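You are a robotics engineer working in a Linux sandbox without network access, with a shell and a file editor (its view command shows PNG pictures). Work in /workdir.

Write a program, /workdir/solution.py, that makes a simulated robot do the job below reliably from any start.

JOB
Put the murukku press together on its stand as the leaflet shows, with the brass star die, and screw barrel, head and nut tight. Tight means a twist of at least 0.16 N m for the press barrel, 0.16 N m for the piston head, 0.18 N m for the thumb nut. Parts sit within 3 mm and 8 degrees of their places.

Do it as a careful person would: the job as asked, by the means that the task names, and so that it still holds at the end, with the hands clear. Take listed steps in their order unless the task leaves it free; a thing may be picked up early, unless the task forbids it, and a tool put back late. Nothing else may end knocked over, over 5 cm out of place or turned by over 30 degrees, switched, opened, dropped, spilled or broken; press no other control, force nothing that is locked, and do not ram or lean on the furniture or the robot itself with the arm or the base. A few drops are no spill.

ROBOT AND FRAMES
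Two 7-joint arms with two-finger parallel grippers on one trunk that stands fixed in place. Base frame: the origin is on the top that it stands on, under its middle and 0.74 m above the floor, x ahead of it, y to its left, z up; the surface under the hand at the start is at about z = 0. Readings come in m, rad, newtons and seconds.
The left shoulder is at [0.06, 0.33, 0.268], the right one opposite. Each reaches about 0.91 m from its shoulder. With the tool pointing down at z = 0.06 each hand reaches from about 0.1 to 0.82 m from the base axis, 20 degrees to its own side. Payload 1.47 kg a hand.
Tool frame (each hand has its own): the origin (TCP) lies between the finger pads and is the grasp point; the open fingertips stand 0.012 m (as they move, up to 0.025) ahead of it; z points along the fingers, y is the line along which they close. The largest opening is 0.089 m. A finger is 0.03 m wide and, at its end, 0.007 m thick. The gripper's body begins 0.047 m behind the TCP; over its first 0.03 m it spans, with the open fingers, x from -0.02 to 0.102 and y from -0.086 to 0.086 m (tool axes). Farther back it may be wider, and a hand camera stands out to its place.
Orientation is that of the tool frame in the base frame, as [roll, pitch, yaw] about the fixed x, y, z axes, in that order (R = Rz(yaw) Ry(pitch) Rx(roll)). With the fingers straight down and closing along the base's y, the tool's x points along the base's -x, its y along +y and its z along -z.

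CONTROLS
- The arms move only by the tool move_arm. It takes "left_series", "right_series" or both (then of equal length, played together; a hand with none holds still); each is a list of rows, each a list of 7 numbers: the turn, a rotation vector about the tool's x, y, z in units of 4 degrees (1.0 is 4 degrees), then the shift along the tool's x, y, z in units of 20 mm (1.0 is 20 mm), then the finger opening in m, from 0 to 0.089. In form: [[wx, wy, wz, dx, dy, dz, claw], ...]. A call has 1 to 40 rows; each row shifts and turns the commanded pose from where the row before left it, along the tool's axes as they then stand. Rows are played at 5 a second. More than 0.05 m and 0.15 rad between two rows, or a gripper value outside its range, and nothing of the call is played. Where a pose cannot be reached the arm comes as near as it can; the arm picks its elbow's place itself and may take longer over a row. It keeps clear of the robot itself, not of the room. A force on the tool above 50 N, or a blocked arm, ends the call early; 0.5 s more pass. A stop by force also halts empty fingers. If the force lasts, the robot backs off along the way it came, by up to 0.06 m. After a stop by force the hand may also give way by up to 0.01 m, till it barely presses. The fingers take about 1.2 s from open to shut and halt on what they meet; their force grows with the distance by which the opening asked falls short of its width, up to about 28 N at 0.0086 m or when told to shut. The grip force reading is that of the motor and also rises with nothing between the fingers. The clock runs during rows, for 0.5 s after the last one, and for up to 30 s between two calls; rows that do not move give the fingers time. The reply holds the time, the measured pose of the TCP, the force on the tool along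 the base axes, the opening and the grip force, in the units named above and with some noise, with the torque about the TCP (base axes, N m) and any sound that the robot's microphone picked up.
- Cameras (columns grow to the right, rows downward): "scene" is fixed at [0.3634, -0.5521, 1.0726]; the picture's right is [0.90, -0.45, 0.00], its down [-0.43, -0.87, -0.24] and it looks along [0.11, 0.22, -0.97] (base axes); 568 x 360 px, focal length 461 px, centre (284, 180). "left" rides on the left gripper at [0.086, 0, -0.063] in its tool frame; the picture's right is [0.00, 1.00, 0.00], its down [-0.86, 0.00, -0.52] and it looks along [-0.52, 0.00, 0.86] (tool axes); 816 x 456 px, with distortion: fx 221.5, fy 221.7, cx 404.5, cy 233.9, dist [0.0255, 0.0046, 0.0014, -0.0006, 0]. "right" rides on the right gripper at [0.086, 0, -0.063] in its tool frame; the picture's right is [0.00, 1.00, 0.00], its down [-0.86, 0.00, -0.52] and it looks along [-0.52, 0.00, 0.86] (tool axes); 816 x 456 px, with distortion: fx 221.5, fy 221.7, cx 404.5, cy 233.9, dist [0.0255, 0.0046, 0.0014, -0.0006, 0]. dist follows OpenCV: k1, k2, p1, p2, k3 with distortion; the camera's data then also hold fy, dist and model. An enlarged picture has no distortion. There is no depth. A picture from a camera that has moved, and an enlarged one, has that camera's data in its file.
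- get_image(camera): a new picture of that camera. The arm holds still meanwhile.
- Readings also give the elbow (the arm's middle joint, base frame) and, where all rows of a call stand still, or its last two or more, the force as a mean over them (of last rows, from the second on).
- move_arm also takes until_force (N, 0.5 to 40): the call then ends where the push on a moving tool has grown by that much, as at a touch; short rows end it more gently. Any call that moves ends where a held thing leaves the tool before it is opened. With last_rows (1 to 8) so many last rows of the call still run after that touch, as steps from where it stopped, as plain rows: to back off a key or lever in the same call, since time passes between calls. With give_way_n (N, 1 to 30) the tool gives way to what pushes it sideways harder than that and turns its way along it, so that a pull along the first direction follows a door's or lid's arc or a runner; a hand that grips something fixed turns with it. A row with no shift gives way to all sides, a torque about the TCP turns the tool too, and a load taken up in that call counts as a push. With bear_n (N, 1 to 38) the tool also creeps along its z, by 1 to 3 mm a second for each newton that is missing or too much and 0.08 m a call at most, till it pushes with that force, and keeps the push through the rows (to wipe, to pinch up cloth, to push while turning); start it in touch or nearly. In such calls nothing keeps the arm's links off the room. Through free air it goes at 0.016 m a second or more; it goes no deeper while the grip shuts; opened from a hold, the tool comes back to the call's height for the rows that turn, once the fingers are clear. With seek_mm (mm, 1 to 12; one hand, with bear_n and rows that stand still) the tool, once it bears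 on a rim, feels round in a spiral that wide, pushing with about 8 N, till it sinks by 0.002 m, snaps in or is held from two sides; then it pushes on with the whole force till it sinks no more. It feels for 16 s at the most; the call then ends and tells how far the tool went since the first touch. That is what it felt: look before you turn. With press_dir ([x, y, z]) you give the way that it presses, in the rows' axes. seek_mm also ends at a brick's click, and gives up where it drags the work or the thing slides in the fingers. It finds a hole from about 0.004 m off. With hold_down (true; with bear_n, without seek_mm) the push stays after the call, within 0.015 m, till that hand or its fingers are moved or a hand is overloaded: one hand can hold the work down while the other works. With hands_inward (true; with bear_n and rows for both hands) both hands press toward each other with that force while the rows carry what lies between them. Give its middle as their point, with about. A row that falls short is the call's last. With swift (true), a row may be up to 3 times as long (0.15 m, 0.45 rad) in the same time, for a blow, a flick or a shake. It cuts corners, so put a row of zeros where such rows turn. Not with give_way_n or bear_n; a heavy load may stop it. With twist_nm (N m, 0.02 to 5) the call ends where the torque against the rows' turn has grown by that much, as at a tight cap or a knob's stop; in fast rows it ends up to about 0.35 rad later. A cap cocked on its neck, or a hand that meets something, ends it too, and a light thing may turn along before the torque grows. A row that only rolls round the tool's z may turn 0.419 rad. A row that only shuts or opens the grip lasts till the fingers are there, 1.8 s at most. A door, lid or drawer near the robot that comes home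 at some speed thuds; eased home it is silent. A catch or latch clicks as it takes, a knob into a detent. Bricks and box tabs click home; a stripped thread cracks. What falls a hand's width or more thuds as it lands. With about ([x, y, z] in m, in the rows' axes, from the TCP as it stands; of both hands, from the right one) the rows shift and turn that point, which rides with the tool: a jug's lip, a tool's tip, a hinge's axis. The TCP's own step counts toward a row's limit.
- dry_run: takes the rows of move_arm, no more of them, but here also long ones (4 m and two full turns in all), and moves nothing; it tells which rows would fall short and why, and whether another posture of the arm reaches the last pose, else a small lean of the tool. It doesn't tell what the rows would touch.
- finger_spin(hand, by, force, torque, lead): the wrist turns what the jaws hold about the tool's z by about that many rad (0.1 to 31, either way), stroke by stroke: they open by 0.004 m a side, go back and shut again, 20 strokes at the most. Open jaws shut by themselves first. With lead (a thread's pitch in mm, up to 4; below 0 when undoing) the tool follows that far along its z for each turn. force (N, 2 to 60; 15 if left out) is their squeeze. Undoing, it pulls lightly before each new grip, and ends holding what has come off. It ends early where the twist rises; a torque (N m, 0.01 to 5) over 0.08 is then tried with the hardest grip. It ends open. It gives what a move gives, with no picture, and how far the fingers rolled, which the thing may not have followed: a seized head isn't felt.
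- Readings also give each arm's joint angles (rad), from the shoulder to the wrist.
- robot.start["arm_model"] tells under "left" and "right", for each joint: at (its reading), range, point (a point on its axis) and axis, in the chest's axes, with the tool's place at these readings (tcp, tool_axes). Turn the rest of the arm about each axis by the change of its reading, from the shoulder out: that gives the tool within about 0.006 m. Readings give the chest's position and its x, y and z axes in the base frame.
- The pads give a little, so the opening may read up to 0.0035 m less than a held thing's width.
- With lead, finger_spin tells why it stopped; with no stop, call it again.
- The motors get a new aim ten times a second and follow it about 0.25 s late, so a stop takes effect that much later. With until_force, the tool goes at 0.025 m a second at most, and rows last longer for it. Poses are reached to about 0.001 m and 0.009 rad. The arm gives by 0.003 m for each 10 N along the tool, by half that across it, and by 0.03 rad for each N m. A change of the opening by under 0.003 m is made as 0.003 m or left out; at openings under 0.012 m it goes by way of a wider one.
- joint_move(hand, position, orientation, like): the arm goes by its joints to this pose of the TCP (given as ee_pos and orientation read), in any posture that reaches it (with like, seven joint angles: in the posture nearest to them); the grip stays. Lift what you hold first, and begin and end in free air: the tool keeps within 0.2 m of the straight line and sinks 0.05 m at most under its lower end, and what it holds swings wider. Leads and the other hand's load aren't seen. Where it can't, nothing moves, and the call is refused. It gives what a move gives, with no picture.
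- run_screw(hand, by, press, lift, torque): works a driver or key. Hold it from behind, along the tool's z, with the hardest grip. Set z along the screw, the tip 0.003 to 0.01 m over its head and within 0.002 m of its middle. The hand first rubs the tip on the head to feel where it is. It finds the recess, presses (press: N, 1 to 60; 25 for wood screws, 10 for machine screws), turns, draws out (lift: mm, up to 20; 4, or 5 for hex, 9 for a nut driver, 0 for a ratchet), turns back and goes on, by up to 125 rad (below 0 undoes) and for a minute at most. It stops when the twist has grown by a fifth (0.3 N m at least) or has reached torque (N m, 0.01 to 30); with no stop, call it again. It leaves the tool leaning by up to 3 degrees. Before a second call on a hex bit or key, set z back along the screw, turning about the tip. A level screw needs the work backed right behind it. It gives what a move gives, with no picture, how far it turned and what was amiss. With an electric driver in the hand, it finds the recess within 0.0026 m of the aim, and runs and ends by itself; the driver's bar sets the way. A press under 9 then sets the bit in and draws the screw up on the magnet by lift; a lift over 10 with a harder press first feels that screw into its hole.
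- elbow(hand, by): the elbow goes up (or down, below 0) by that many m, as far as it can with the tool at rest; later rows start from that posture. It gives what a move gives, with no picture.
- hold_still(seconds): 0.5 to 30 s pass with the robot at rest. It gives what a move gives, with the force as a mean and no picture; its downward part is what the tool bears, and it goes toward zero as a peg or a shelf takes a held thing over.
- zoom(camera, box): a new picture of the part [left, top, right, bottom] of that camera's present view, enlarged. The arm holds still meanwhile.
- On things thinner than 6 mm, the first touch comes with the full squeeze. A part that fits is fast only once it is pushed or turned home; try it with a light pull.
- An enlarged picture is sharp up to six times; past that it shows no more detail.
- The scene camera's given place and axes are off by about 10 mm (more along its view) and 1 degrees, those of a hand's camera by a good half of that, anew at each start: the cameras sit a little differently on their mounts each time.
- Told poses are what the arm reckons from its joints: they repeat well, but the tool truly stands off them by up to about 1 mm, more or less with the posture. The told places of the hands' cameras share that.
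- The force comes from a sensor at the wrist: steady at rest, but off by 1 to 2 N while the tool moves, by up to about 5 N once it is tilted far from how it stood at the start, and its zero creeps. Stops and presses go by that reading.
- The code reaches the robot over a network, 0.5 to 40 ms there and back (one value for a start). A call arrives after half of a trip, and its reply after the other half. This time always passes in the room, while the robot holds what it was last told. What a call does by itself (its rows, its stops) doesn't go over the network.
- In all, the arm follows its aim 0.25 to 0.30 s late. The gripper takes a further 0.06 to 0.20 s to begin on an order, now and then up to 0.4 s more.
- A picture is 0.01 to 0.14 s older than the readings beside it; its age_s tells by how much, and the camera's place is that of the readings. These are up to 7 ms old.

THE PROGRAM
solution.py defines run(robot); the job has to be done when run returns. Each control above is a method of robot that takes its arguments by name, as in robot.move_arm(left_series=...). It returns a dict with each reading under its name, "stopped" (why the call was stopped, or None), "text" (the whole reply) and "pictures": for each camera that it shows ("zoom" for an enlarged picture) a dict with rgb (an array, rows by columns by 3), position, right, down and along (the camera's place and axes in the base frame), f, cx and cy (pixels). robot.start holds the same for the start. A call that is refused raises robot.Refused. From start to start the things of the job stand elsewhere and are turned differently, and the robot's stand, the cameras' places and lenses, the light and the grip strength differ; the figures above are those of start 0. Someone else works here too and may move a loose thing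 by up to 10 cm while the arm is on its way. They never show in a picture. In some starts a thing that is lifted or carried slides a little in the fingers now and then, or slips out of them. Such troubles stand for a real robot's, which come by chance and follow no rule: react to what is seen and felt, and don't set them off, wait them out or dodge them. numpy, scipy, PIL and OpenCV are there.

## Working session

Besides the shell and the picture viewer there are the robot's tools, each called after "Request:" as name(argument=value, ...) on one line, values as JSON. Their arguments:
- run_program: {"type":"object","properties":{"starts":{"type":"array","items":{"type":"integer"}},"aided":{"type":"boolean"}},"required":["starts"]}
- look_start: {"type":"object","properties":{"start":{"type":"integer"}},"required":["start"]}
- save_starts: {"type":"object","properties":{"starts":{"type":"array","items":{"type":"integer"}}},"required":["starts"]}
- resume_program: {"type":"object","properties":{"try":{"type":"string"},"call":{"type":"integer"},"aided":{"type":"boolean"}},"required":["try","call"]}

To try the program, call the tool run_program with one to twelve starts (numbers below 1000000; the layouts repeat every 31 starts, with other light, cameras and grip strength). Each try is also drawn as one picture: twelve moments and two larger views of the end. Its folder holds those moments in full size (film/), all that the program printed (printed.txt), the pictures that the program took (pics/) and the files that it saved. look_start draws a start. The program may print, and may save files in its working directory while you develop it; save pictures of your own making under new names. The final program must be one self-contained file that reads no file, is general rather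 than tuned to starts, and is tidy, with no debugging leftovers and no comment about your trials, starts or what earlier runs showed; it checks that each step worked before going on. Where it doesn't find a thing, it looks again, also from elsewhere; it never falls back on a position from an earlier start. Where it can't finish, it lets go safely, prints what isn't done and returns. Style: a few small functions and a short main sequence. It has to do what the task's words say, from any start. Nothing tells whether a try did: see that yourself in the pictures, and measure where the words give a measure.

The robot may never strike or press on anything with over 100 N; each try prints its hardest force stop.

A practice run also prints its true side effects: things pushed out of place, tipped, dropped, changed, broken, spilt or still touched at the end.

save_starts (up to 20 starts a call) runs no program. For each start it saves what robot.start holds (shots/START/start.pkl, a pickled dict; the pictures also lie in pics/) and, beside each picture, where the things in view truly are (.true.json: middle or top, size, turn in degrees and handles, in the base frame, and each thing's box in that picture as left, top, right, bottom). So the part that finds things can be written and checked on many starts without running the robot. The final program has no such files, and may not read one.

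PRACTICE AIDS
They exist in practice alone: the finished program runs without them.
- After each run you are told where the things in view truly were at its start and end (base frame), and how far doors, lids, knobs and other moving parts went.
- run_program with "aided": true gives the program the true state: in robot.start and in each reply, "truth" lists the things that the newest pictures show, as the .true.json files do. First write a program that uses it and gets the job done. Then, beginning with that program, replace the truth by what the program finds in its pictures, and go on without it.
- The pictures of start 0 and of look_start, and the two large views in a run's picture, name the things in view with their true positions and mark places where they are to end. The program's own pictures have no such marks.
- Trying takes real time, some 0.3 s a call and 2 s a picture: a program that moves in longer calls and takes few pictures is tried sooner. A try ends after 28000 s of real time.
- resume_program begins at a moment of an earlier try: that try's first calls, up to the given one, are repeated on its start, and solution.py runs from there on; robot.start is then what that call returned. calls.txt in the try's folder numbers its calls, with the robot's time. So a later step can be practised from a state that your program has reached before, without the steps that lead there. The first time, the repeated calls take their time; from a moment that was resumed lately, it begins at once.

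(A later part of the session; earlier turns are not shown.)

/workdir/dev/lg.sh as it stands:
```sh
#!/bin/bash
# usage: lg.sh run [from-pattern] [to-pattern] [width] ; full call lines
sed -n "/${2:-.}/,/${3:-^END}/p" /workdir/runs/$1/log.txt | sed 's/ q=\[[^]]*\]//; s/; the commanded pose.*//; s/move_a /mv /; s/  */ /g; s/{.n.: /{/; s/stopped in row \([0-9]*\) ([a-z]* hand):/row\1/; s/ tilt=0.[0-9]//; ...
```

```bash
cd /workdir; sed -n '487,590p' runs/040_start82/log.txt | grep -v -e ' zoom ' -e ' get_image ' | cut -c1-330
```

```text
==== STEP 4 crank on the square call 378 real 1121 cpu 88
  = choose_plan crank right True
> gauge_stack right
> calibrate right
  #380 move_a l {'n': 17} t=790 p=[0.3078 0.3527 0.5498] tilt=0.0 yaw=-175 f=[-0.1  0.7 -0.1] tq=[-0.08 -0.03 -0.02] w=0.0663 g=0 q=[ 0.8 -0.5 -0.4  1.5 -0.3  2.2  0.4] 
  #382 move_a r {'n': 14} t=794 p=[0.3164 0.1206 0.2369] tilt=0.1 yaw=-105 f=[-0.4  0.4  0. ] tq=[-0.05 -0.06  0.02] w=0.0887 g=0 q=[ 1.   0.2  0.1  1.8 -0.   1.2 -0.2] 
  #383 move_a r {'n': 1} t=795 p=[0.315  0.1194 0.2357] tilt=0.1 yaw=-105 f=[-0.3  0.4 -0.1] tq=[-0.05 -0.05  0.02] w=0.0887 g=0 q=[ 1.   0.2  0.1  1.8 -0.   1.2 -0.2] 
  #386 move_a r {'n': 29} t=802 p=[0.3148 0.1194 0.236 ] tilt=0.2 yaw=90 f=[-0.1  0.5 -0.3] tq=[-0.07 -0.01  0.02] w=0.0887 g=0 q=[ 1.1  0.2 -0.1  1.8  0.   1.2  2.6] 
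    fit fit_stack stand 1.00 [-0.0006 -0.0024 -0.     -0.     -0.      0.035 ]
    fit fit_stack press 0.89 [ 0.0016  0.0021 -0.      0.     -0.      0.0392]
  = gauge_stack [0.3159 0.1196 0.    ] stand [0.3147 0.119 ] true [0.315, 0.119, 0.011] tilt 0 yaw 148.0 | true [0.316, 0.119, 0.1] tilt 0 yaw 171.0
> inspect crank right
> calibrate right
  #389 move_a r {'n': 35} t=810 p=[ 0.1195 -0.0767  0.1513] tilt=0.2 yaw=-86 f=[-0.3  0.4 -0.3] tq=[-0.06 -0.03  0.02] w=0.0887 g=0 q=[ 1.7 -0.7 -0.4  2.8 -0.3  1.  -0.1] the right forearm leant on something, up to 61 N | hardest press of base, trunk or arm so far: 60 N | stops so far: 1 | stopped in row 31 (right hand): the arm
< TROUBLE in inspect crank : the right arm was stopped: stopped in row 31 (right hand): the arm was blocked (forearm on something outside); the commanded pose is now the measured one
PRINT Setback: the right arm was stopped: stopped in row 31 (right hand): the arm was blocked (forearm on something outside); the commanded pose is now the measured one.
> recover
  #390 move_a r {'n': 1} t=810 p=[ 0.1194 -0.0767  0.1513] tilt=0.2 yaw=-86 f=[-0.3  0.5 -0.2] tq=[-0.07 -0.04  0.02] w=0.0887 g=0 q=[ 1.7 -0.7 -0.4  2.8 -0.3  1.  -0.1] hardest press of base, trunk or arm so far: 60 N | stops so far: 1
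  #391 move_a r {'n': 4} t=812 p=[ 0.1184 -0.0777  0.1995] tilt=0.5 yaw=-86 f=[-0.2  0.4 -0.4] tq=[-0.07 -0.03  0.02] w=0.0887 g=0 q=[ 1.7 -0.8 -0.3  2.7 -0.2  1.2 -0.1] the right forearm leant on something, up to 28 N | hardest press of base, trunk or arm so far: 60 N | stops so far: 1
  = choose_plan crank right True
> inspect crank right
> calibrate right
  #393 move_a r {'n': 6} t=814 p=[ 0.1065 -0.0391  0.142 ] tilt=0.5 yaw=-60 f=[-0.3  0.5 -0.2] tq=[-0.07 -0.05  0.02] w=0.0887 g=0 q=[ 1.9 -0.6 -0.5  2.8 -0.3  0.9 -0.4] the right forearm leant on something, up to 28 N | hardest press of base, trunk or arm so far: 60 N | stops so far: 1
  #394 move_a r {'n': 1} t=815 p=[ 0.1054 -0.0398  0.1397] tilt=0.2 yaw=-60 f=[-0.5  0.8 -0.2] tq=[-0.11 -0.07  0.02] w=0.0887 g=0 q=[ 1.9 -0.5 -0.5  2.8 -0.3  0.9 -0.4] hardest press of base, trunk or arm so far: 60 N | stops so far: 1
  #397 move_a r {'n': 16} t=817 p=[ 0.0991 -0.078   0.1396] tilt=0.4 yaw=-60 f=[-0.5  0.4  0.1] tq=[-0.06 -0.07  0.02] w=0.0887 g=0 q=[ 1.7 -0.7 -0.3  2.9 -0.3  1.  -0.5] the right forearm leant on something, up to 78 N | hardest press of base, trunk or arm so far: 62 N | stops so far: 2 | stopped in row 4 (right hand): the arm 
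< TROUBLE in inspect crank : the right arm was stopped: stopped in row 4 (right hand): the arm was blocked (forearm on something outside); the commanded pose is now the measured one
PRINT Setback: the right arm was stopped: stopped in row 4 (right hand): the arm was blocked (forearm on something outside); the commanded pose is now the measured one.
> recover
  #398 move_a r {'n': 1} t=818 p=[ 0.0991 -0.0779  0.1396] tilt=0.4 yaw=-60 f=[-0.6  0.3  0.1] tq=[-0.05 -0.08  0.02] w=0.0887 g=0 q=[ 1.7 -0.7 -0.3  2.9 -0.3  1.  -0.5] hardest press of base, trunk or arm so far: 62 N | stops so far: 2
  #399 move_a r {'n': 4} t=820 p=[ 0.0982 -0.0796  0.188 ] tilt=0.7 yaw=-60 f=[-0.3  0.8  0. ] tq=[-0.11 -0.04  0.01] w=0.0887 g=0 q=[ 1.7 -0.8 -0.3  2.8 -0.2  1.1 -0.5] the right forearm leant on something, up to 31 N | hardest press of base, trunk or arm so far: 62 N | stops so far: 2
  = choose_plan crank right True
> inspect crank right
> calibrate right
  #401 move_a r {'n': 4} t=822 p=[ 0.1057 -0.0386  0.142 ] tilt=0.4 yaw=-60 f=[-0.3  0.5 -0.3] tq=[-0.07 -0.04  0.02] w=0.0887 g=0 q=[ 1.7 -0.5 -0.3  2.8 -0.2  0.9 -0.5] the right forearm leant on something, up to 29 N | hardest press of base, trunk or arm so far: 62 N | stops so far: 2
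  #402 move_a r {'n': 1} t=822 p=[ 0.1057 -0.0402  0.1399] tilt=0.4 yaw=-60 f=[-0.4  0.5  0.2] tq=[-0.07 -0.05  0.02] w=0.0887 g=0 q=[ 1.7 -0.5 -0.3  2.8 -0.2  0.9 -0.5] hardest press of base, trunk or arm so far: 62 N | stops so far: 2
  #405 move_a r {'n': 16} t=825 p=[ 0.0978 -0.0904  0.1391] tilt=0.4 yaw=-61 f=[-0.2  1.   0. ] tq=[-0.15 -0.02  0.02] w=0.0887 g=0 q=[ 1.6 -0.8 -0.2  2.9 -0.2  1.  -0.5] the right forearm leant on something, up to 25 N | hardest press of base, trunk or arm so far: 62 N | stops so far: 3 | stopped in row 4 (right hand): the arm 
< TROUBLE in inspect crank : the right arm was stopped: stopped in row 4 (right hand): the arm was blocked (forearm on something outside); the commanded pose is now the measured one
PRINT Setback: the right arm was stopped: stopped in row 4 (right hand): the arm was blocked (forearm on something outside); the commanded pose is now the measured one.
> recover
  #406 move_a r {'n': 1} t=826 p=[ 0.0977 -0.0904  0.1392] tilt=0.4 yaw=-61 f=[-0.1  1.   0.1] tq=[-0.14 -0.01  0.02] w=0.0887 g=0 q=[ 1.6 -0.8 -0.2  2.9 -0.2  1.  -0.5] hardest press of base, trunk or arm so far: 62 N | stops so far: 3
  #407 move_a r {'n': 4} t=827 p=[ 0.0978 -0.0909  0.189 ] tilt=0.4 yaw=-61 f=[-0.4  0.3 -0.1] tq=[-0.04 -0.05  0.01] w=0.0887 g=0 q=[ 1.6 -0.8 -0.2  2.8 -0.2  1.2 -0.5] hardest press of base, trunk or arm so far: 62 N | stops so far: 3
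  = choose_plan crank right True
> inspect crank right
> calibrate right
  #409 move_a r {'n': 4} t=829 p=[ 0.1056 -0.0399  0.1396] tilt=0.2 yaw=-60 f=[-0.3  0.6  0.2] tq=[-0.08 -0.03  0.02] w=0.0887 g=0 q=[ 1.7 -0.5 -0.2  2.8 -0.2  0.9 -0.6] hardest press of base, trunk or arm so far: 62 N | stops so far: 3
  #412 move_a r {'n': 16} t=833 p=[ 0.166  -0.0476  0.14  ] tilt=0.3 yaw=-135 f=[-0.2  0.3  0. ] tq=[-0.05 -0.04  0.02] w=0.0887 g=0 q=[ 1.3 -0.5 -0.   2.7 -0.   0.9  0.4] hardest press of base, trunk or arm so far: 62 N | stops so far: 3
  = identify crank True [ 0.1297 -0.0847  0.035 ] tilt 0.0 true [0.13, -0.085, 0.035] tilt 0 yaw -144.0
  = inspect crank True [ 0.1297 -0.0847  0.035 ] tilt 0.0 true [0.13, -0.085, 0.035] tilt 0 yaw -144.0
  = choose_plan crank right True
> pick crank right
  #415 move_a r {'n': 3} t=837 p=[ 0.1553 -0.0674  0.1101] tilt=0.2 yaw=-130 f=[-0.3  0.7  0.1] tq=[-0.11 -0.04  0.02] w=0.0353 g=0 q=[ 1.3 -0.5 -0.1  2.9 -0.   0.8  0.4] hardest press of base, trunk or arm so far: 62 N | stops so far: 3
> last_look crank right
    fit last_look crank 1.00 [-0.0005  0.0003 -0.      0.     -0.      0.0024]
  #417 move_a r {'n': 1} t=838 p=[ 0.1553 -0.0672  0.0796] tilt=0.3 yaw=-130 f=[-0.3  0.6 -0.1] tq=[-0.09 -0.05  0.02] w=0.0353 g=0 q=[ 1.3 -0.4 -0.   2.9 -0.   0.6  0.4] hardest press of base, trunk or arm so far: 62 N | stops so far: 3
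  #418 move_a r {'n': 14, 'until_force': 6} t=841 p=[ 0.1556 -0.0667  0.039 ] tilt=0.2 yaw=-130 f=[-0.1  0.4  0. ] tq=[-0.06 -0.01  0.02] w=0.0353 g=0 q=[ 1.3 -0.2 -0.   2.9 -0.   0.4  0.4] hardest press of base, trunk or arm so far: 62 N | stops so far: 3
  #419 move_a r {'n': 1} t=843 p=[ 0.1556 -0.0667  0.0391] tilt=0.2 yaw=-130 f=[-0.1  0.2  0.3] tq=[-0.07  0.03  0.02] w=0.0192 g=27 q=[ 1.3 -0.2 -0.   2.9 -0.   0.4  0.4] hardest press of base, trunk or arm so far: 62 N | stops so far: 3
  #420 move_a r {'n': 5} t=844 p=[ 0.1555 -0.0668  0.0791] tilt=0.2 yaw=-130 f=[-0.4  0.9 -1.1] tq=[-0.12 -0.07  0.02] w=0.0192 g=28 q=[ 1.3 -0.4 -0.1  2.9 -0.   0.6  0.4] hardest press of base, trunk or arm so far: 62 N | stops so far: 3
  #422 move_a r {'n': 30} t=851 p=[0.3168 0.1198 0.2134] tilt=0.1 yaw=15 f=[-0.2  0.5 -0.3] tq=[-0.08 -0.02  0.01] w=0.0192 g=27 q=[ 1.7  0.2 -0.7  1.9  0.2  1.1 -2.5] hardest press of base, trunk or arm so far: 62 N | stops so far: 3
> check_press right
    fit check_press stand nan [0. 0. 0. 0. 0. 0.]
> look_in_hand right
    fit look_in_hand crank 0.26 [ 0.0002 -0.0002 -0.0008  0.0095 -0.0362  0.001 ]
  = look_in_hand crank None slid [0. 0. 0. 0. 0. 0.] [0.3481 0.1197 0.2087] true [0.346, 0.128, 0.209] tilt 0 yaw 15.0
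  #425 move_a r {'n': 1} t=852 p=[0.3164 0.1195 0.2131] tilt=0.0 yaw=15 f=[-0.3  0.8 -0.6] tq=[-0.12 -0.03  0.02] w=0.0192 g=28 q=[ 1.7  0.2 -0.7  1.9  0.2  1.1 -2.5] hardest press of base, trunk or arm so far: 62 N | stops so far: 3
> seat right
  #426 move_a r {'n': 1} t=853 p=[0.3148 0.1241 0.2127] tilt=0.0 yaw=15 f=[-0.6  0.4 -0.8] tq=[-0.07 -0.05  0.01] w=0.0192 g=27 q=[ 1.7  0.2 -0.7  1.9  0.2  1.1 -2.5] hardest press of base, trunk or arm so far: 62 N | stops so far: 3
  #427 move_a r {'n': 28, 'until_force': 3} t=858 p=[0.3154 0.1241 0.1926] tilt=0.1 yaw=15 f=[-0.6  0.4  0.3] tq=[-0.12 -0.01  0.02] w=0.0192 g=28 q=[ 1.7  0.3 -0.7  1.9  0.2  1.1 -2.5] hardest press of base, trunk or arm so far: 62 N | stops so far: 3 | stopped in row 24 (right hand): FORCE; the commanded pose now lies on the r
  = foot_height 0.1649
  #428 move_a r {'n': 2} t=859 p=[0.3153 0.1193 0.1957] tilt=0.0 yaw=15 f=[-0.3  0.5 -0.7] tq=[-0.08  0.    0.01] w=0.0192 g=28 q=[ 1.7  0.2 -0.7  1.9  0.2  1.1 -2.5] hardest press of base, trunk or arm so far: 62 N | stops so far: 3
  #429 move_a r {'n': 20, 'until_force': 2} t=862 p=[0.3157 0.12   0.1919] tilt=0.0 yaw=15 f=[0.6 1.1 0.2] tq=[-0.12 -0.01  0.02] w=0.0192 g=28 q=[ 1.7  0.2 -0.7  1.9  0.2  1.1 -2.5] hardest press of base, trunk or arm so far: 62 N | stops so far: 3 | stopped in row 13 (right hand): FORCE; the commanded pose now lies on the row'
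  = foot_height 0.1653
  = foot_height 0.1653
  = foot_height 0.1653
  = foot_height 0.1653
  #430 move_a r {'n': 2} t=863 p=[0.3171 0.1199 0.1953] tilt=0.1 yaw=15 f=[-0.3  1.  -0.8] tq=[-0.16 -0.02  0.01] w=0.0192 g=28 q=[ 1.7  0.2 -0.7  1.9  0.2  1.1 -2.5] hardest press of base, trunk or arm so far: 62 N | stops so far: 3
  #431 move_a r {'n': 19, 'until_force': 2} t=868 p=[0.3168 0.1193 0.1875] tilt=0.1 yaw=15 f=[ 0.   0.7 -0.6] tq=[-0.07 -0.02  0.02] w=0.0192 g=28 q=[ 1.7  0.2 -0.7  1.9  0.2  1.  -2.5] hardest press of base, trunk or arm so far: 62 N | stops so far: 3
  = foot_height 0.1609
  = foot_height 0.1609
  #432 move_a r {'n': 23, 'until_force': 3} t=870 p=[0.3166 0.1197 0.1804] tilt=0.1 yaw=15 f=[-0.3  0.8  0.5] tq=[-0.14 -0.03  0.02] w=0.0192 g=28 q=[ 1.7  0.3 -0.7  1.9  0.2  1.  -2.5] hardest press of base, trunk or arm so far: 62 N | stops so far: 3 | stopped in row 10 (right hand): FORCE; the commanded pose now lies on the r
  = foot_height 0.1538
  = foot_height 0.1538
  = foot_height 0.1538
  = foot_height 0.1538
  #433 move_a r {'n': 38, 'bear_n': 4, 'twist_nm': 0.06} t=874 p=[0.316  0.1195 0.1753] tilt=0.4 yaw=-21 f=[-0.7 -0.7  0. ] tq=[-0.13 -0.02  0.03] w=0.0192 g=28 q=[ 1.7  0.3 -0.7  1.9  0.2  1.  -1.9] hardest press of base, trunk or arm so far: 62 N | stops so far: 3 | stopped in row 17 (right hand): the torque grew by the amount
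  #434 move_a r {'n': 10, 'bear_n': 6} t=877 p=[0.3166 0.1201 0.1694] tilt=0.3 yaw=-21 f=[-2.1 -1.9  6. ] tq=[-0.17  0.01  0.03] w=0.0192 g=28 q=[ 1.7  0.3 -0.7  1.9  0.2  1.  -1.9] hardest press of base, trunk or arm so far: 62 N | stops so far: 3
  = foot_height 0.1428
  = foot_height 0.1428
  = foot_height 0.1428
  #435 move_a r {'n': 1} t=879 p=[0.3163 0.1196 0.1692] tilt=0.3 yaw=-21 f=[-0.4  0.6  0.3] tq=[-0.09 -0.06  0.02] w=0.0353 g=0 q=[ 1.7  0.3 -0.7  1.9  0.2  1.  -1.9] hardest press of base, trunk or arm so far: 62 N | stops so far: 3
  #436 move_a r {'n': 5} t=880 p=[0.3161 0.1204 0.2359] tilt=0.4 yaw=-21 f=[-0.3  0.5  0. ] tq=[-0.07 -0.04  0.02] w=0.0353 g=0 q=[ 1.7  0.2 -0.7  1.8  0.1  1.2 -1.8] hardest press of base, trunk or arm so far: 62 N | stops so far: 3
  #437 move_a r {'n': 1} t=881 p=[0.3177 0.1193 0.2402] tilt=0.3 yaw=-21 f=[-0.3  0.3  0.2] tq=[-0.04 -0.04  0.02] w=0.0353 g=0 q=[ 1.7  0.2 -0.7  1.8  0.1  1.2 -1.8] hardest press of base, trunk or arm so far: 62 N | stops so far: 3
==== STEP 5 washer on the stud call 437 real 1210 cpu 95
  = choose_plan washer left True
> gauge_stack left
> calibrate left
```

```bash
cd /workdir; dev/lg.sh 040_start82 'STEP 2' 'STEP 3' 200 | sed -n '25,140p'
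```

```text
 #136 mv l {1} t=291 p=[0.3143 0.1224 0.1452] yaw=135 f=[0.1 0.5 -2.3] tq=[-0.05 0.01 0. ] w=0.0496 g=27 
> seat left
 #137 mv l {1} t=292 p=[0.3108 0.1186 0.1447] yaw=135 f=[0. 0.6 -2.4] tq=[-0.09 0.01 -0.01] w=0.0496 g=28 
 #138 mv l {28, until_force: 3} t=297 p=[0.3109 0.1183 0.1251] yaw=135 f=[-0.2 0.3 -2.4] tq=[-0.04 -0.03 -0.01] w=0.0496 g=28 row22 FORCE
 = foot_height 0.0333
 #139 mv l {2} t=298 p=[0.314 0.1219 0.128 ] yaw=135 f=[0.1 0.3 -2.4] tq=[-0.04 0.02 0. ] w=0.0496 g=28 
 #140 mv l {20, until_force: 2} t=301 p=[0.314 0.122 0.1237] yaw=135 f=[0. 0.1 -2.5] tq=[-0.01 0. 0. ] w=0.0496 g=28 row13 FORCE
 = foot_height 0.0316
 = foot_height 0.0316
 = foot_height 0.0316
 = foot_height 0.0316
 #141 mv l {2} t=302 p=[0.3148 0.1214 0.1263] yaw=135 f=[-0.2 0.3 -2.7] tq=[-0.04 -0.02 -0.01] w=0.0496 g=28 
 #142 mv l {17, until_force: 2} t=304 p=[0.3151 0.122 0.1246] yaw=135 f=[0.1 0.3 -2.4] tq=[-0.04 0.02 -0.01] w=0.0496 g=28 row8 FORCE
 = foot_height 0.0325
 = foot_height 0.0325
 = foot_height 0.0325
 = foot_height 0.0325
 #143 mv l {2} t=305 p=[0.3149 0.1222 0.1276] yaw=135 f=[0.1 0.4 -2.4] tq=[-0.04 0.01 -0.01] w=0.0496 g=28 
 #144 mv l {19, until_force: 2} t=309 p=[0.3145 0.122 0.1232] yaw=135 f=[0.2 0.5 -2.5] tq=[-0.06 0.03 0. ] w=0.0496 g=27 row16 FORCE
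 = foot_height 0.0311
 = foot_height 0.0311
 = foot_height 0.0311
 = foot_height 0.0311
 #145 mv l {2} t=310 p=[0.3141 0.1234 0.1258] yaw=135 f=[0.2 0.5 -2.5] tq=[-0.07 0.04 -0.01] w=0.0496 g=27 
 #146 mv l {16, until_force: 2} t=313 p=[0.3138 0.1226 0.1232] yaw=135 f=[-0.1 0.3 -2.8] tq=[-0.08 0.01 -0.01] w=0.0496 g=28 row12 FORCE
 = foot_height 0.0311
 = foot_height 0.0311
 = foot_height 0.0311
 = foot_height 0.0311
 #147 mv l {2} t=314 p=[0.313 0.1223 0.1263] yaw=135 f=[-0.2 0.5 -2.4] tq=[-0.05 -0.03 -0.01] w=0.0496 g=28 
 #148 mv l {16, until_force: 2} t=317 p=[0.3129 0.1225 0.1207] yaw=135 f=[-0.2 0.7 -3. ] tq=[-0.02 -0.01 -0.02] w=0.0496 g=28 row14 FORCE
 = foot_height 0.0286
 = foot_height 0.0286
 = foot_height 0.0286
 = foot_height 0.0286
 #149 mv l {1} t=318 p=[0.3129 0.1225 0.1207] yaw=135 f=[0. 0.2 0.1] tq=[-0.02 0. -0.01] w=0.0639 g=0 
 #150 mv l {5} t=320 p=[0.3123 0.1225 0.191 ] yaw=135 f=[0.2 0.2 -0.2] tq=[-0.02 0.04 -0.02] w=0.0639 g=0 
> run_down barrel
 #152 mv l {6} t=322 p=[0.3142 0.1219 0.1609] yaw=135 f=[-0.1 0.6 -0.3] tq=[-0.09 -0.01 0. ] w=0.0611 g=0 
 #155 mv l {8} t=324 p=[0.3137 0.1218 0.1603] yaw=-75 f=[0. 0.3 -0.3] tq=[-0.02 0. -0.01] w=0.0611 g=0 
 #156 mv l {14, until_force: 6} t=327 p=[0.3137 0.122 0.1198] yaw=-75 f=[-0.3 0.6 -0.1] tq=[-0.07 -0.03 -0.01] w=0.0611 g=0 
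 #157 mv l {1} t=329 p=[0.314 0.122 0.12 ] yaw=-75 f=[0.1 0.3 -0.2] tq=[-0.03 0.01 -0.04] w=0.0499 g=28 
 #158 mv l {36, bear_n: 4, twist_nm: 0.08} t=341 p=[0.3143 0.1214 0.118 ] yaw=-15 f=[0.4 1.3 3.1] tq=[-0.05 0.03 0.02] w=0.0496 g=28 
 #159 mv l {1} t=342 p=[0.314 0.1217 0.1168] yaw=-15 f=[0.2 0.4 -0.3] tq=[-0.05 0.02 0. ] w=0.0617 g=0 
 #160 mv l {1} t=343 p=[0.3138 0.1217 0.118 ] yaw=-15 f=[0.2 0.6 0. ] tq=[-0.07 0.03 -0.01] w=0.0617 g=0 
 #161 mv l {14} t=346 p=[0.3134 0.1219 0.1181] yaw=-75 f=[0.2 0.3 0. ] tq=[-0.02 0.04 -0.01] w=0.0617 g=0 
 #162 mv l {1} t=348 p=[0.3137 0.122 0.1181] yaw=-75 f=[0.6 0.3 -0.2] tq=[-0.01 0.03 -0.01] w=0.0496 g=28 
 #163 mv l {36, bear_n: 4, twist_nm: 0.08} t=360 p=[0.3132 0.1215 0.1158] yaw=-15 f=[0. 0.5 4.2] tq=[-0.03 0.01 0.03] w=0.0496 g=28 
 #164 mv l {1} t=361 p=[0.3131 0.1216 0.1158] yaw=-15 f=[0.1 0.5 -0.5] tq=[-0.06 0.01 -0.01] w=0.0620 g=0 
 #165 mv l {1} t=362 p=[0.3145 0.1217 0.117 ] yaw=-15 f=[0. 0.5 -0.3] tq=[-0.06 -0.01 -0.01] w=0.0620 g=0 
 #166 mv l {14} t=366 p=[0.3145 0.1223 0.1167] yaw=-75 f=[0.2 0.4 -0.2] tq=[-0.06 0.03 -0.01] w=0.0620 g=0 
 #167 mv l {1} t=368 p=[0.314 0.1222 0.1166] yaw=-75 f=[-0.5 0.4 -0.2] tq=[-0.05 -0.06 -0.01] w=0.0499 g=27 
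 #168 mv l {36, bear_n: 4, twist_nm: 0.08} t=377 p=[0.3138 0.1219 0.1145] yaw=-15 f=[0.3 0.8 3.8] tq=[-0.09 0.03 0.01] w=0.0499 g=28 
 #169 mv l {1} t=378 p=[0.3138 0.122 0.1144] yaw=-15 f=[0. 0.4 -0.1] tq=[-0.06 -0.01 -0.01] w=0.0617 g=0 
 #170 mv l {1} t=379 p=[0.3146 0.1213 0.1145] yaw=-15 f=[0.1 0.5 -0.2] tq=[-0.06 0.01 -0.01] w=0.0617 g=0 
 #171 mv l {1} t=380 p=[0.3136 0.1223 0.1154] yaw=-15 f=[-0.1 0.2 -0.1] tq=[-0.03 -0.01 -0.01] w=0.0617 g=0 
 #172 mv l {14} t=383 p=[0.314 0.1227 0.1159] yaw=-75 f=[-0.2 0.8 -0.4] tq=[-0.1 -0.02 -0.01] w=0.0617 g=0 
 #173 mv l {1} t=385 p=[0.3138 0.1227 0.1157] yaw=-75 f=[0.8 0.8 0. ] tq=[-0.1 0.1 -0.02] w=0.0499 g=28 
 #174 mv l {36, bear_n: 4, twist_nm: 0.08} t=392 p=[0.3142 0.1212 0.1148] yaw=112 f=[2.1 0.2 -0.1] tq=[0.05 -0.13 -0.07] w=0.0496 g=27 row23 the torque grew by the amount asked
 #175 mv l {1} t=393 p=[0.3138 0.1216 0.1152] yaw=112 f=[0.3 0.5 -0.2] tq=[-0.06 0.04 -0.02] w=0.0623 g=0 
 #176 mv l {1} t=394 p=[0.3139 0.1214 0.1153] yaw=112 f=[0.2 0.2 -0.2] tq=[-0.02 0.03 -0.01] w=0.0623 g=0 
 #177 mv l {9} t=397 p=[0.3137 0.1223 0.1151] yaw=-75 f=[0.3 0.6 0. ] tq=[-0.07 0.04 -0.02] w=0.0623 g=0 
 #178 mv l {1} t=398 p=[0.3141 0.1224 0.1153] yaw=-75 f=[0.4 0.6 0.1] tq=[-0.08 0.01 -0.04] w=0.0496 g=28 
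 #179 mv l {36, bear_n: 4, twist_nm: 0.08} t=400 p=[0.3136 0.1211 0.115 ] yaw=-83 f=[0.2 0.8 0.5] tq=[-0.11 0.02 -0.02] w=0.0496 g=27 row5 the torque grew by the amount asked
 #180 mv l {1} t=402 p=[0.3136 0.1212 0.1149] yaw=-83 f=[0.2 0.7 -0.1] tq=[-0.09 0.03 -0.02] w=0.0623 g=0 
 #181 mv l {1} t=402 p=[0.3143 0.1216 0.1151] yaw=-83 f=[0.1 0.7 -0.1] tq=[-0.09 0.02 -0.02] w=0.0623 g=0 
 #182 mv l {2} t=403 p=[0.3143 0.1217 0.115 ] yaw=-75 f=[0.1 0.6 0.1] tq=[-0.07 0.03 -0.02] w=0.0623 g=0 
 #183 mv l {3} t=404 p=[0.3143 0.1214 0.1555] yaw=-75 f=[0.1 0.7 -0.2] tq=[-0.08 0.02 -0.02] w=0.0623 g=0 
> tighten_under_palm barrel
 #185 mv l {26} t=411 p=[0.3143 0.1215 0.15 ] yaw=135 f=[0.3 0.3 -0.3] tq=[-0.03 0.04 -0.01] w=0.0583 g=0 
 #188 mv l {8} t=413 p=[0.3144 0.1216 0.1502] yaw=-75 f=[0.1 0.4 -0.3] tq=[-0.04 0.02 -0.01] w=0.0583 g=0 
 #189 mv l {23, until_force: 6} t=418 p=[0.3147 0.1213 0.0812] yaw=-75 f=[0.6 0.6 -0.1] tq=[-0.08 0.09 -0.01] w=0.0583 g=0 
 #190 mv l {17, until_force: 3} t=420 p=[0.3142 0.1216 0.0733] yaw=-75 f=[-0.1 0.8 -0.3] tq=[-0.1 0.03 -0.02] w=0.0583 g=0 row9 FORCE
 #191 mv l {1} t=421 p=[0.3143 0.1215 0.0734] yaw=-75 f=[0.3 0.6 -0.2] tq=[-0.07 0.09 -0.02] w=0.0583 g=0 
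 #192 mv l {4} t=423 p=[0.3142 0.1219 0.1534] yaw=-75 f=[0.4 0.5 -0.5] tq=[-0.04 0.06 -0.02] w=0.0583 g=0 
< TROUBLE in tighten_under_palm barrel : the barrel does not run down its thread
PRINT Setback: the barrel does not run down its thread.
> recover
 #193 mv l {1} t=423 p=[0.3143 0.1218 0.1536] yaw=-75 f=[0.3 0.5 -0.4] tq=[-0.06 0.05 -0.01] w=0.0583 g=0 
 #194 mv l {4} t=425 p=[0.3146 0.1214 0.2038] yaw=-75 f=[0.3 0.4 -0.5] tq=[-0.04 0.04 -0.02] w=0.0583 g=0 
> run_down barrel
> gauge_stack left
> calibrate left
 #196 mv l {3} t=427 p=[0.3143 0.1216 0.1878] yaw=-75 f=[0.2 0.4 0. ] tq=[-0.04 0.03 -0.01] w=0.0887 g=0 
 #199 mv l {29} t=434 p=[0.3137 0.1212 0.1874] yaw=120 f=[0.6 0.3 -0.1] tq=[-0.04 0.07 -0.03] w=0.0887 g=0 
 fit fit_stack stand 0.99 [0.0011 0.0002 -0. 0. -0. 0.0736]
 fit fit_stack press 0.91 [-0.0014 -0.0009 0. -0. 0. -0.0276]
 = gauge_stack [0.3136 0.121 0. ] stand [0.315 0.1219] true [0.314, 0.121, 0.011] tilt 0 yaw 149.0 | true [0.313, 0.12, 0.07] tilt 0 yaw 0.0
 #202 mv l {6} t=436 p=[0.3137 0.121 0.1606] yaw=135 f=[0.4 0.4 -0.2] tq=[-0.04 0.05 -0.01] w=0.0620 g=0 
 #205 mv l {8} t=439 p=[0.3136 0.1206 0.1608] yaw=-75 f=[0.3 0.4 -0.3] tq=[-0.05 0.03 -0.02] w=0.0620 g=0 
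 #206 mv l {14, until_force: 6} t=442 p=[0.3137 0.121 0.12 ] yaw=-75 f=[0.2 0.4 0. ] tq=[-0.06 0.03 -0.01] w=0.0620 g=0 
 #207 mv l {1} t=444 p=[0.3135 0.121 0.1201] yaw=-75 f=[0.2 0.5 0.2] tq=[-0.06 0.03 -0.01] w=0.0499 g=27 
 #208 mv l {36, bear_n: 4, twist_nm: 0.08} t=445 p=[0.314 0.1205 0.1199] yaw=-80 f=[-0.7 0.9 0.8] tq=[-0.14 0.02 -0.09] w=0.0499 g=28 row5 the torque grew by the amount asked
 #209 mv l {1} t=447 p=[0.314 0.1205 0.1198] yaw=-80 f=[0.2 0.6 0.1] tq=[-0.07 0.02 -0.02] w=0.0617 g=0 
 #210 mv l {1} t=447 p=[0.3135 0.1208 0.1152] yaw=-80 f=[0.2 0.2 -0.2] tq=[-0.02 0.03 0.01] w=0.0617 g=0 
 #211 mv l {2} t=448 p=[0.3134 0.121 0.1142] yaw=-75 f=[0.5 0.4 0.1] tq=[-0.04 0.07 -0.01] w=0.0617 g=0 
 #212 mv l {1} t=450 p=[0.3138 0.1207 0.1153] yaw=-75 f=[0.5 0.6 0. ] tq=[-0.09 0.06 -0.01] w=0.0499 g=28 
 #213 mv l {36, bear_n: 4, twist_nm: 0.08} t=452 p=[0.3146 0.1209 0.1149] yaw=-79 f=[0.1 0.4 0.6] tq=[-0.05 0.05 -0.06] w=0.0499 g=28 row5 the torque grew by the amount asked
 #214 mv l {1} t=453 p=[0.3146 0.1209 0.1148] yaw=-79 f=[-0.1 0.3 -0.1] tq=[-0.04 -0.01 -0.02] w=0.0617 g=0 
 #215 mv l {1} t=454 p=[0.3139 0.1214 0.1151] yaw=-79 f=[0.3 0.4 -0.1] tq=[-0.05 0.05 -0.02] w=0.0617 g=0 
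 #216 mv l {2} t=455 p=[0.3137 0.1213 0.1149] yaw=-75 f=[0.3 0.5 0.1] tq=[-0.07 0.05 -0.01] w=0.0617 g=0 
 #217 mv l {3} t=456 p=[0.3138 0.1212 0.1547] yaw=-75 f=[0. 0. -0.2] tq=[0.01 0. -0.02] w=0.0617 g=0 
> tighten_under_palm barrel
 #219 mv l {26} t=462 p=[0.3135 0.1209 0.15 ] yaw=135 f=[0. 0.3 -0.1] tq=[-0.04 -0.01 -0.01] w=0.0577 g=0 
 #222 mv l {8} t=464 p=[0.3135 0.1212 0.1498] yaw=-75 f=[-0.1 0.8 0.1] tq=[-0.11 -0.02 -0.02] w=0.0577 g=0 
 #223 mv l {23, until_force: 6} t=469 p=[0.3138 0.1211 0.0812] yaw=-75 f=[0.2 0.4 0. ] tq=[-0.05 0.03 -0.02] w=0.0577 g=0 
 #224 mv l {17, until_force: 3} t=472 p=[0.3142 0.1208 0.0715] yaw=-75 f=[0.1 0.8 0.7] tq=[-0.08 0.02 -0.01] w=0.0577 g=0 row12 FORCE
 #225 mv l {1} t=474 p=[0.3143 0.1208 0.0716] yaw=-75 f=[0.2 0.2 0.4] tq=[-0.01 0.04 -0.01] w=0.0564 g=26 
 #226 mv l {10, bear_n: 14} t=476 p=[0.3147 0.1205 0.0716] yaw=-75 f=[-4. 3.9 14.7] tq=[0.01 0.15 -0.01] w=0.0564 g=26 
 #227 mv l {40, twist_nm: 0.24, bear_n: 14} t=478 p=[0.3147 0.1205 0.0716] yaw=-79 f=[-0.5 0.8 0.4] tq=[-0.12 -0.01 -0.07] w=0.0564 g=26 row5 the torque grew by the amount asked
 #228 mv l {1} t=479 p=[0.3147 0.1204 0.0714] yaw=-79 f=[0.1 0.6 -0.1] tq=[-0.07 0.02 -0.01] w=0.0580 g=0 
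 #229 mv l {1} t=480 p=[0.3143 0.1214 0.0725] yaw=-79 f=[0.1 0.7 -0.2] tq=[-0.09 0.01 -0.01] w=0.0580 g=0 
 #230 mv l {2} t=481 p=[0.3142 0.1214 0.0723] yaw=-75 f=[0.1 0.5 -0.1] tq=[-0.06 0.01 -0.01] w=0.0580 g=0 
 #231 mv l {1} t=483 p=[0.3146 0.1214 0.0725] yaw=-75 f=[0.6 0.6 0.2] tq=[-0.06 0.09 -0.01] w=0.0549 g=27 
 #232 mv l {10, bear_n: 14} t=485 p=[0.3148 0.1211 0.0724] yaw=-75 f=[-2.9 3.2 12.2] tq=[-0.02 0.15 -0.01] w=0.0549 g=27 
 #233 mv l {40, twist_nm: 0.24, bear_n: 14} t=486 p=[0.3145 0.1211 0.0724] yaw=-76 f=[-1.9 1.3 1.6] tq=[-0.13 -0.01 -0.05] w=0.0549 g=26 row5 the torque grew by the amount asked
```

View /workdir/runs/040_start82/film.png

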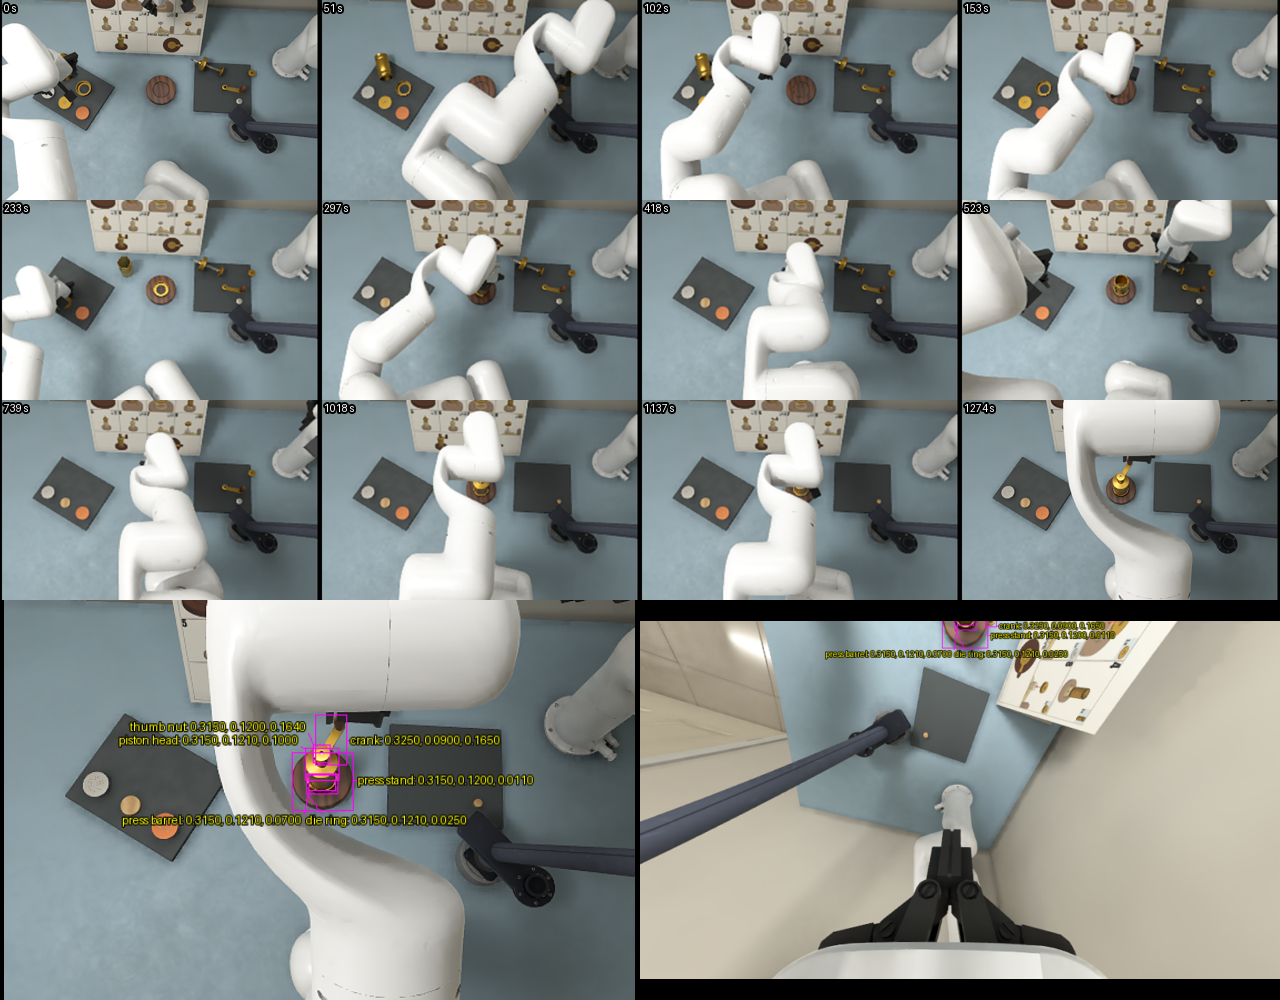

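```bash
cd /workdir; grep -c 'leant on\|was blocked' runs/0[234]*/log.txt | grep -v ':0'; cat dev/t33.py | head -40; cat dev/src/h_look.py
```

```text
runs/036_start9/log.txt:4
runs/040_start82/log.txt:13
"""Offline world from a checkpoint."""
from mock import *
import time
def world_at(run,step,g=None):
    g=g or src('abcdefghijk'); d='/workdir/runs/'+run; st=pickle.load(open(d+'/start.pkl','rb')); s=pickle.load(open(d+'/ck.pkl','rb'))[step][1]
    robot=Mock(g,int(run.split('start')[1])%31); world=g['World'](robot)
    for n,(p,m) in s['things'].items(): world.things[n].pose=p
    world.stack=[world.things[n] for n in s['stack']]
    for b,p in zip(world.boards,s['boards']): b.pose=p
    world.leaflet.pose,world.walls,world.bare=s['leaflet'],s['walls'],s['bare']
    for a,e in zip(world.arms,s['arms']): a.posts=e['posts']; vars(a.eye).update(e['eye'])
    return g,world,robot
if __name__=='__main__':
  for rn,c,yaw in (('035_start8',(0.826,-0.557),-59),('035_start5',(0.257,-0.157),-28)):
    g,w,r=world_at(rn,4); globals().update(g); cr=w.things['crank']
    for sgn in (90,-90):
      cr.pose=pose((*c,0.012*(rn[-1]=='8')*0),turn(np.radians(yaw)*Z))@resting(cr,sgn)
      G=list(all_grasps(cr,False)); arm=w.arms[1]; R=reachable(w,arm,[x.tool for x in G]); pts=w.obstacles(but=[cr])
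      G2=[x for x,ok in zip(G,R) if ok]; G3=[x for x in G2 if fits_round(cr,x)]; G4=[x for x in G3 if room_at(w,x.tool,x,pts)>MM]; G5=[x for x in G4 if stances(cr,x)]
      print(rn,sgn,len(G),len(G2),len(G3),len(G4),len(G5))
      for x in sorted(G5,key=lambda x:x.cost+stances(cr,x)[0][0])[:5]: print('  ',x.width,np.degrees(slant(x.tool)).round(),np.degrees(slant(inverse(x.hold))).round(),round(x.cost,2),round(stances(cr,x)[0][0],2))


# ---------------------------------------------------------------- looking round

YAWS = np.radians(np.arange(0, 360, 15))
GOOD_MATCH = 0.5


def viewpoints(world, arm, place, height):
    """Poses from which an arm's camera sees a place, with their wrist angles, lines of sight and costs."""
    backs = np.repeat((0.0, 0.05, 0.1, 0.15, 0.22), len(YAWS))
    frames = np.array([from_above(place * (1, 1, 0) + height * Z - back * level(yaw), yaw)
                       for back, yaw in zip(backs, itertools.cycle(YAWS))])
    points, hand = world.obstacles(), gripper_boxes(OPEN)
    fine = [reached and world.clearance([frame], hand, points) > 0.02
            for frame, reached in zip(frames, world.reaches(arm, frames))]
    sights = (frames[fine] @ arm.mount)[:, :3, 3] - place
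    wrists = arm.chain.solve(frames)[0][fine, 6]
    return frames[fine], wrists, sights / np.linalg.norm(sights, axis=1)[:, None], 4 * backs[fine]


def best_viewer(world, place, height):
    """The arm that sees a place best from two sides, preferring one that is at work and near the bench's middle."""
    def cost(arm):
        _, _, sights, costs = viewpoints(world, arm, place, height)
        pairs = costs + costs[:, None] - 2 * np.minimum(np.linalg.norm(sights - sights[:, None], axis=2), 0.8)
        aside = np.linalg.norm((apply(world.leaflet.pose, -0.28 * Y) - arm.chain.shoulder)[:2]) > 0.62
        return pairs.min(initial=9.0) + 0.9 * aside + 0.15 * (arm.waiting)
    return min(world.arms, key=cost)


def look_round(world, arm, place, radius, heights):
    """Enlarged views of a place, one from each height, from sides as different as they can be."""
    views, earlier = [], []
    arm.claw = OPEN
    for height in heights:
        frames, wrists, sights, costs = viewpoints(world, arm, place, height)
        turning = np.abs(wrists - arm.joints[6])
        if earlier:
            costs = costs + 0.03 * turning - 2 * np.minimum(cKDTree(earlier).query(sights)[0], 0.8)
        elif len(costs):
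            costs = costs + 0.1 * turning - 2 * np.minimum(np.linalg.norm(sights - sights[:, None], axis=2)
                                                          - costs / 2, 0.8).max(1)
        for index in np.argsort(costs)[:30:3]:
            with contextlib.suppress(NoRoom):
                if try_travel(world, arm, frames[index]):
                    views.append(arm.zoom(place, radius))
                    earlier.append(sights[index])
                    break
    return views


def neighbours(world, thing):
    """The things that may hide part of a thing, or pass for it."""
    return world.located(but=[thing] if "wood" in thing.colours else [thing, world.stack[0]])


def stands_free(world, disc, frame):
    """Whether a disc on edge has open ground under it; the edges of other things shine much like its rim."""
    points, middle = world.obstacles(but=[disc]), apply(frame, disc.middle)
    ground = points[np.linalg.norm((points - middle)[:, :2], axis=1) < 0.012, 2].max(initial=0)
    return abs(middle[2] - disc.radius - ground) < 4 * MM


def identify(world, thing, views, middle, half, shunned=()):
    """Looks for a thing in the pictures, within a square; notes its pose and tells whether it was found."""
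    others, places = neighbours(world, thing), world.on_bench(grid(middle, half, thing.radius / 5))
    best = GOOD_MATCH
    for start in proposals(thing, views, places, others) + ([] if thing.pose is None else [thing.pose]):
        frame, match = settle(thing, start, views, others)
        centre = apply(frame, thing.middle)
        match -= 0.3 * sum(np.linalg.norm(centre - place) < 0.015 for place in shunned)
        match -= 0.3 * ramp(np.linalg.norm(centre - middle), 0.45, 0.7)
        match -= 0.3 * ramp(np.abs(apply(frame, thing.corners)[:, 2].min() - LEVELS).min(), 4 * MM, 10 * MM)
        match -= 0.3 * (thing.on_edge(frame) and not stands_free(world, thing, frame))
        if match > best and sum(view.covers(centre) for view in views) > 1:
            thing.pose, best = frame, match
    return best > GOOD_MATCH


def calibrate(world, arm):
    """Learns how an arm's camera sits on its mount, unless that is known."""
    if not arm.eye.calibrated:
        stand, low = world.stack[0], max(0.14, max(part.top for part in world.stack) + 0.06)
        views = look_round(world, arm, stand.centre, 0.1, low + np.array([0.1, 0, 0.08, 0]))
        frame = stand.pose
        if len(views) < 3 or fit_mounting(arm.eye, stand, views, world.located(but=[stand])) < 0.6:
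            arm.eye.error, stand.pose = np.eye(4), frame
            raise Trouble(f"the {arm.side} camera has no clear view of the stand")
        arm.eye.calibrated = True


def stations(world):
    """Places that cover the bench: first the row along the leaflet, then the next one, then the rest."""
    rows = [(x, y, 0) for y in (-0.24, -0.5) for x in (-0.39, -0.13, 0.13, 0.39)]
    rest = [(x, y, 0) for y in (0, -0.24, -0.5) for x in (-0.62, 0.62)] + [(x, 0, 0) for x in (-0.36, 0.36)]
    return apply(world.leaflet.pose, rows + rest)


def view_station(world, place):
    return look_round(world, best_viewer(world, place, 0.27), place, 0.19, (0.27, 0.27))


def nearest_first(places, near):
    return places[np.argsort(np.linalg.norm(places - near, axis=1))]


def search(world, thing):
    """Looks for a thing where it was lost, then all over the bench; shuns what was mistaken for it before."""
    places = stations(world)
    if thing.lost_at is not None:
        places = [thing.lost_at * (1, 1, 0), *nearest_first(places, thing.lost_at)]
    for place in places + world.chance.normal(0, 0.02, np.shape(places)) * (1, 1, 0):
        if identify(world, thing, view_station(world, place), place, 0.22, thing.mirages):
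            return
    thing.mirages = []
    raise Trouble(f"the {thing.name} is nowhere in sight")


def close_views(world, arm, place, radius, top):
    calibrate(world, arm)
    return look_round(world, arm, place, radius + 0.025, [max(0.14, top + 0.07)] * 2)


def inspect(world, arm, thing):
    """Measures a thing's pose from close by; tells whether it is still about where it was."""
    views = close_views(world, arm, thing.centre, thing.radius, thing.top)
    if views and not identify(world, thing, views, thing.centre, 0.06):
        thing.mirages.append(thing.centre)
        thing.lose()
    elif views and mistaken(thing, views):
        thing.pose = thing.flipped()
    return bool(views) and thing.pose is not None


def spot_stand(world, views, middle, half):
    """Looks for the stand in the pictures and puts it, with what is on it, where it is seen."""
    stand = world.stack[0]
    frame, score = best_place(views, stand_marks(), spread(grid(middle, half, 0.02), [np.eye(3)]), 0.02, 0)
    if score > 0.55:
        for part in world.stack[1:]:
            part.pose = shifted(part.pose, frame[:3, 3] - stand.pose[:3, 3])
        stand.pose = frame
    return score > 0.55


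def fit_stack(world, views):
    """The place of the stand and that of the axis of the round parts on it, as the pictures show them, or None."""
    stand, parts = world.stack[0], [part for part in world.stack[1:] if part.name in ("ring", "barrel", "head")]
    frame, match = fit(stand, stand.pose, views, RESTING, others=world.located(but=[stand]))
    axis, axis_match = frame, match
    if parts:
        pieces = [(colour, np.maximum(corners + part.pose[2, 3] * Z, (-1, -1, stand.height)))
                  for part in parts for colour, corners in part.pieces]
        start = pose(world.axis + frame[:3, 3] - stand.pose[:3, 3])
        axis, axis_match = fit(Thing("press", pieces, spacing=1), start, views, RESTING, COARSE_TO_FINE[2:],
                               world.located(but=[stand, world.things["star die"], *parts]))
    if math.isnan(match):
        frame, match = axis, axis_match
    return (frame[:3, 3], axis[:3, 3]) if min(match, axis_match) > 0.45 and gap(frame, axis) < 5 * MM else None


def gauge_stack(world, arm):
    """Measures where the press stands, as this arm sees it; searches for it if it has been moved."""
    crank = world.things["crank"]
    for _ in range(2):
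        top, around = max(part.top for part in world.stack), world.axis
        views = close_views(world, arm, around + top / 2 * Z, 0.055 + top / 4, top)
        if crank in world.stack:
            crank.pose = best_place(views, marks_of(crank, np.eye(4)), spread([crank.pose[:3, 3]], headings(10)), 0, 10)[0]
        if found := fit_stack(world, views):
            for part in world.stack:
                part.pose[:2, 3] = found[part is not world.stack[0]][:2]
            world.gauged_by = arm
            return
        places = [around, *nearest_first(stations(world), around)[:4]]
        if not any(spot_stand(world, view_station(world, place), place, 0.2) for place in places):
            break
    raise Trouble("the stand is not in clear sight")


def get_bearings(world, robot):
    """Finds the leaflet, and with it the bench and the walls, and draws both hands up and back."""
    scene = robot.start["pictures"]["scene"]
    views = [View(scene, Eye(scene))] + [View(arm.lens, arm.eye, arm.own_parts()) for arm in world.arms]
    for swivel in (0.8, 1.6, None):
        frame, score = find_leaflet(views)
        if score > 0.5:
            world.place_leaflet(frame)
            for arm in world.arms:
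                arm.go(pose(arm.posts[0][:3, 3], arm.aim[:3, :3]))
            return
        for arm in world.arms if swivel else ():
            arm.go(shifted(arm.aim, 0.03 * Z))
            arm.go(arm.aim @ pose(axes=turn(-math.copysign(swivel, arm.joints[6]) * Z)))
            views = views[-4:] + [arm.look()]
    raise Trouble("the leaflet is not in sight")


def map_table(world, views):
    """Finds the two boards, and the bare parts of the table."""
    middles = apply(world.leaflet.pose, [(-0.3, -0.24, 0), (0.3, -0.24, 0)])
    found = [[find_board(board, views, middle, world.located()) for middle in middles] for board in world.boards]
    crossed = found[0][1][1] + found[1][0][1] > found[0][0][1] + found[1][1][1] + 0.1
    world.boards[0].pose, world.boards[1].pose = found[0][int(crossed)][0], found[1][1 - crossed][0]
    places = grid(middles.mean(0), 0.7, 0.01)
    table = np.nan_to_num([view.shows("table", places) for view in views]).max(0) > 0.5
    side = round(len(places) ** 0.5)
    table = ndimage.binary_erosion(ndimage.binary_closing(table.reshape(side, side)), iterations=3)
    world.bare = world.on_bench(places[table.ravel()])


def survey(world):
    """Maps the bench: the stand, the boards, the bare table and whatever parts are in sight."""
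    middle, views = apply(world.leaflet.pose, -0.26 * Y), []
    for row in np.split(stations(world)[:8], 2):
        views += [view for place in row for view in view_station(world, place)]
        if spot_stand(world, views, middle, 0.5):
            break
    else:
        raise Trouble("the stand is not in sight")
    for arm in sorted(world.arms, key=lambda arm: arm.waiting):
        if any(view.eye is arm.eye for view in views):
            calibrate(world, arm)
    nearby = spread(grid(world.leaflet.pose[:3, 3], 0.03, 0.01), [world.leaflet.pose[:3, :3]])
    frame, score = best_place(views, leaflet_marks(), nearby, 0.01, 3)
    if score > 0.5:
        world.leaflet.pose = frame
    for thing in world.things.values():
        if thing.pose is None:
            identify(world, thing, views, middle, 0.7)
    map_table(world, views)
```

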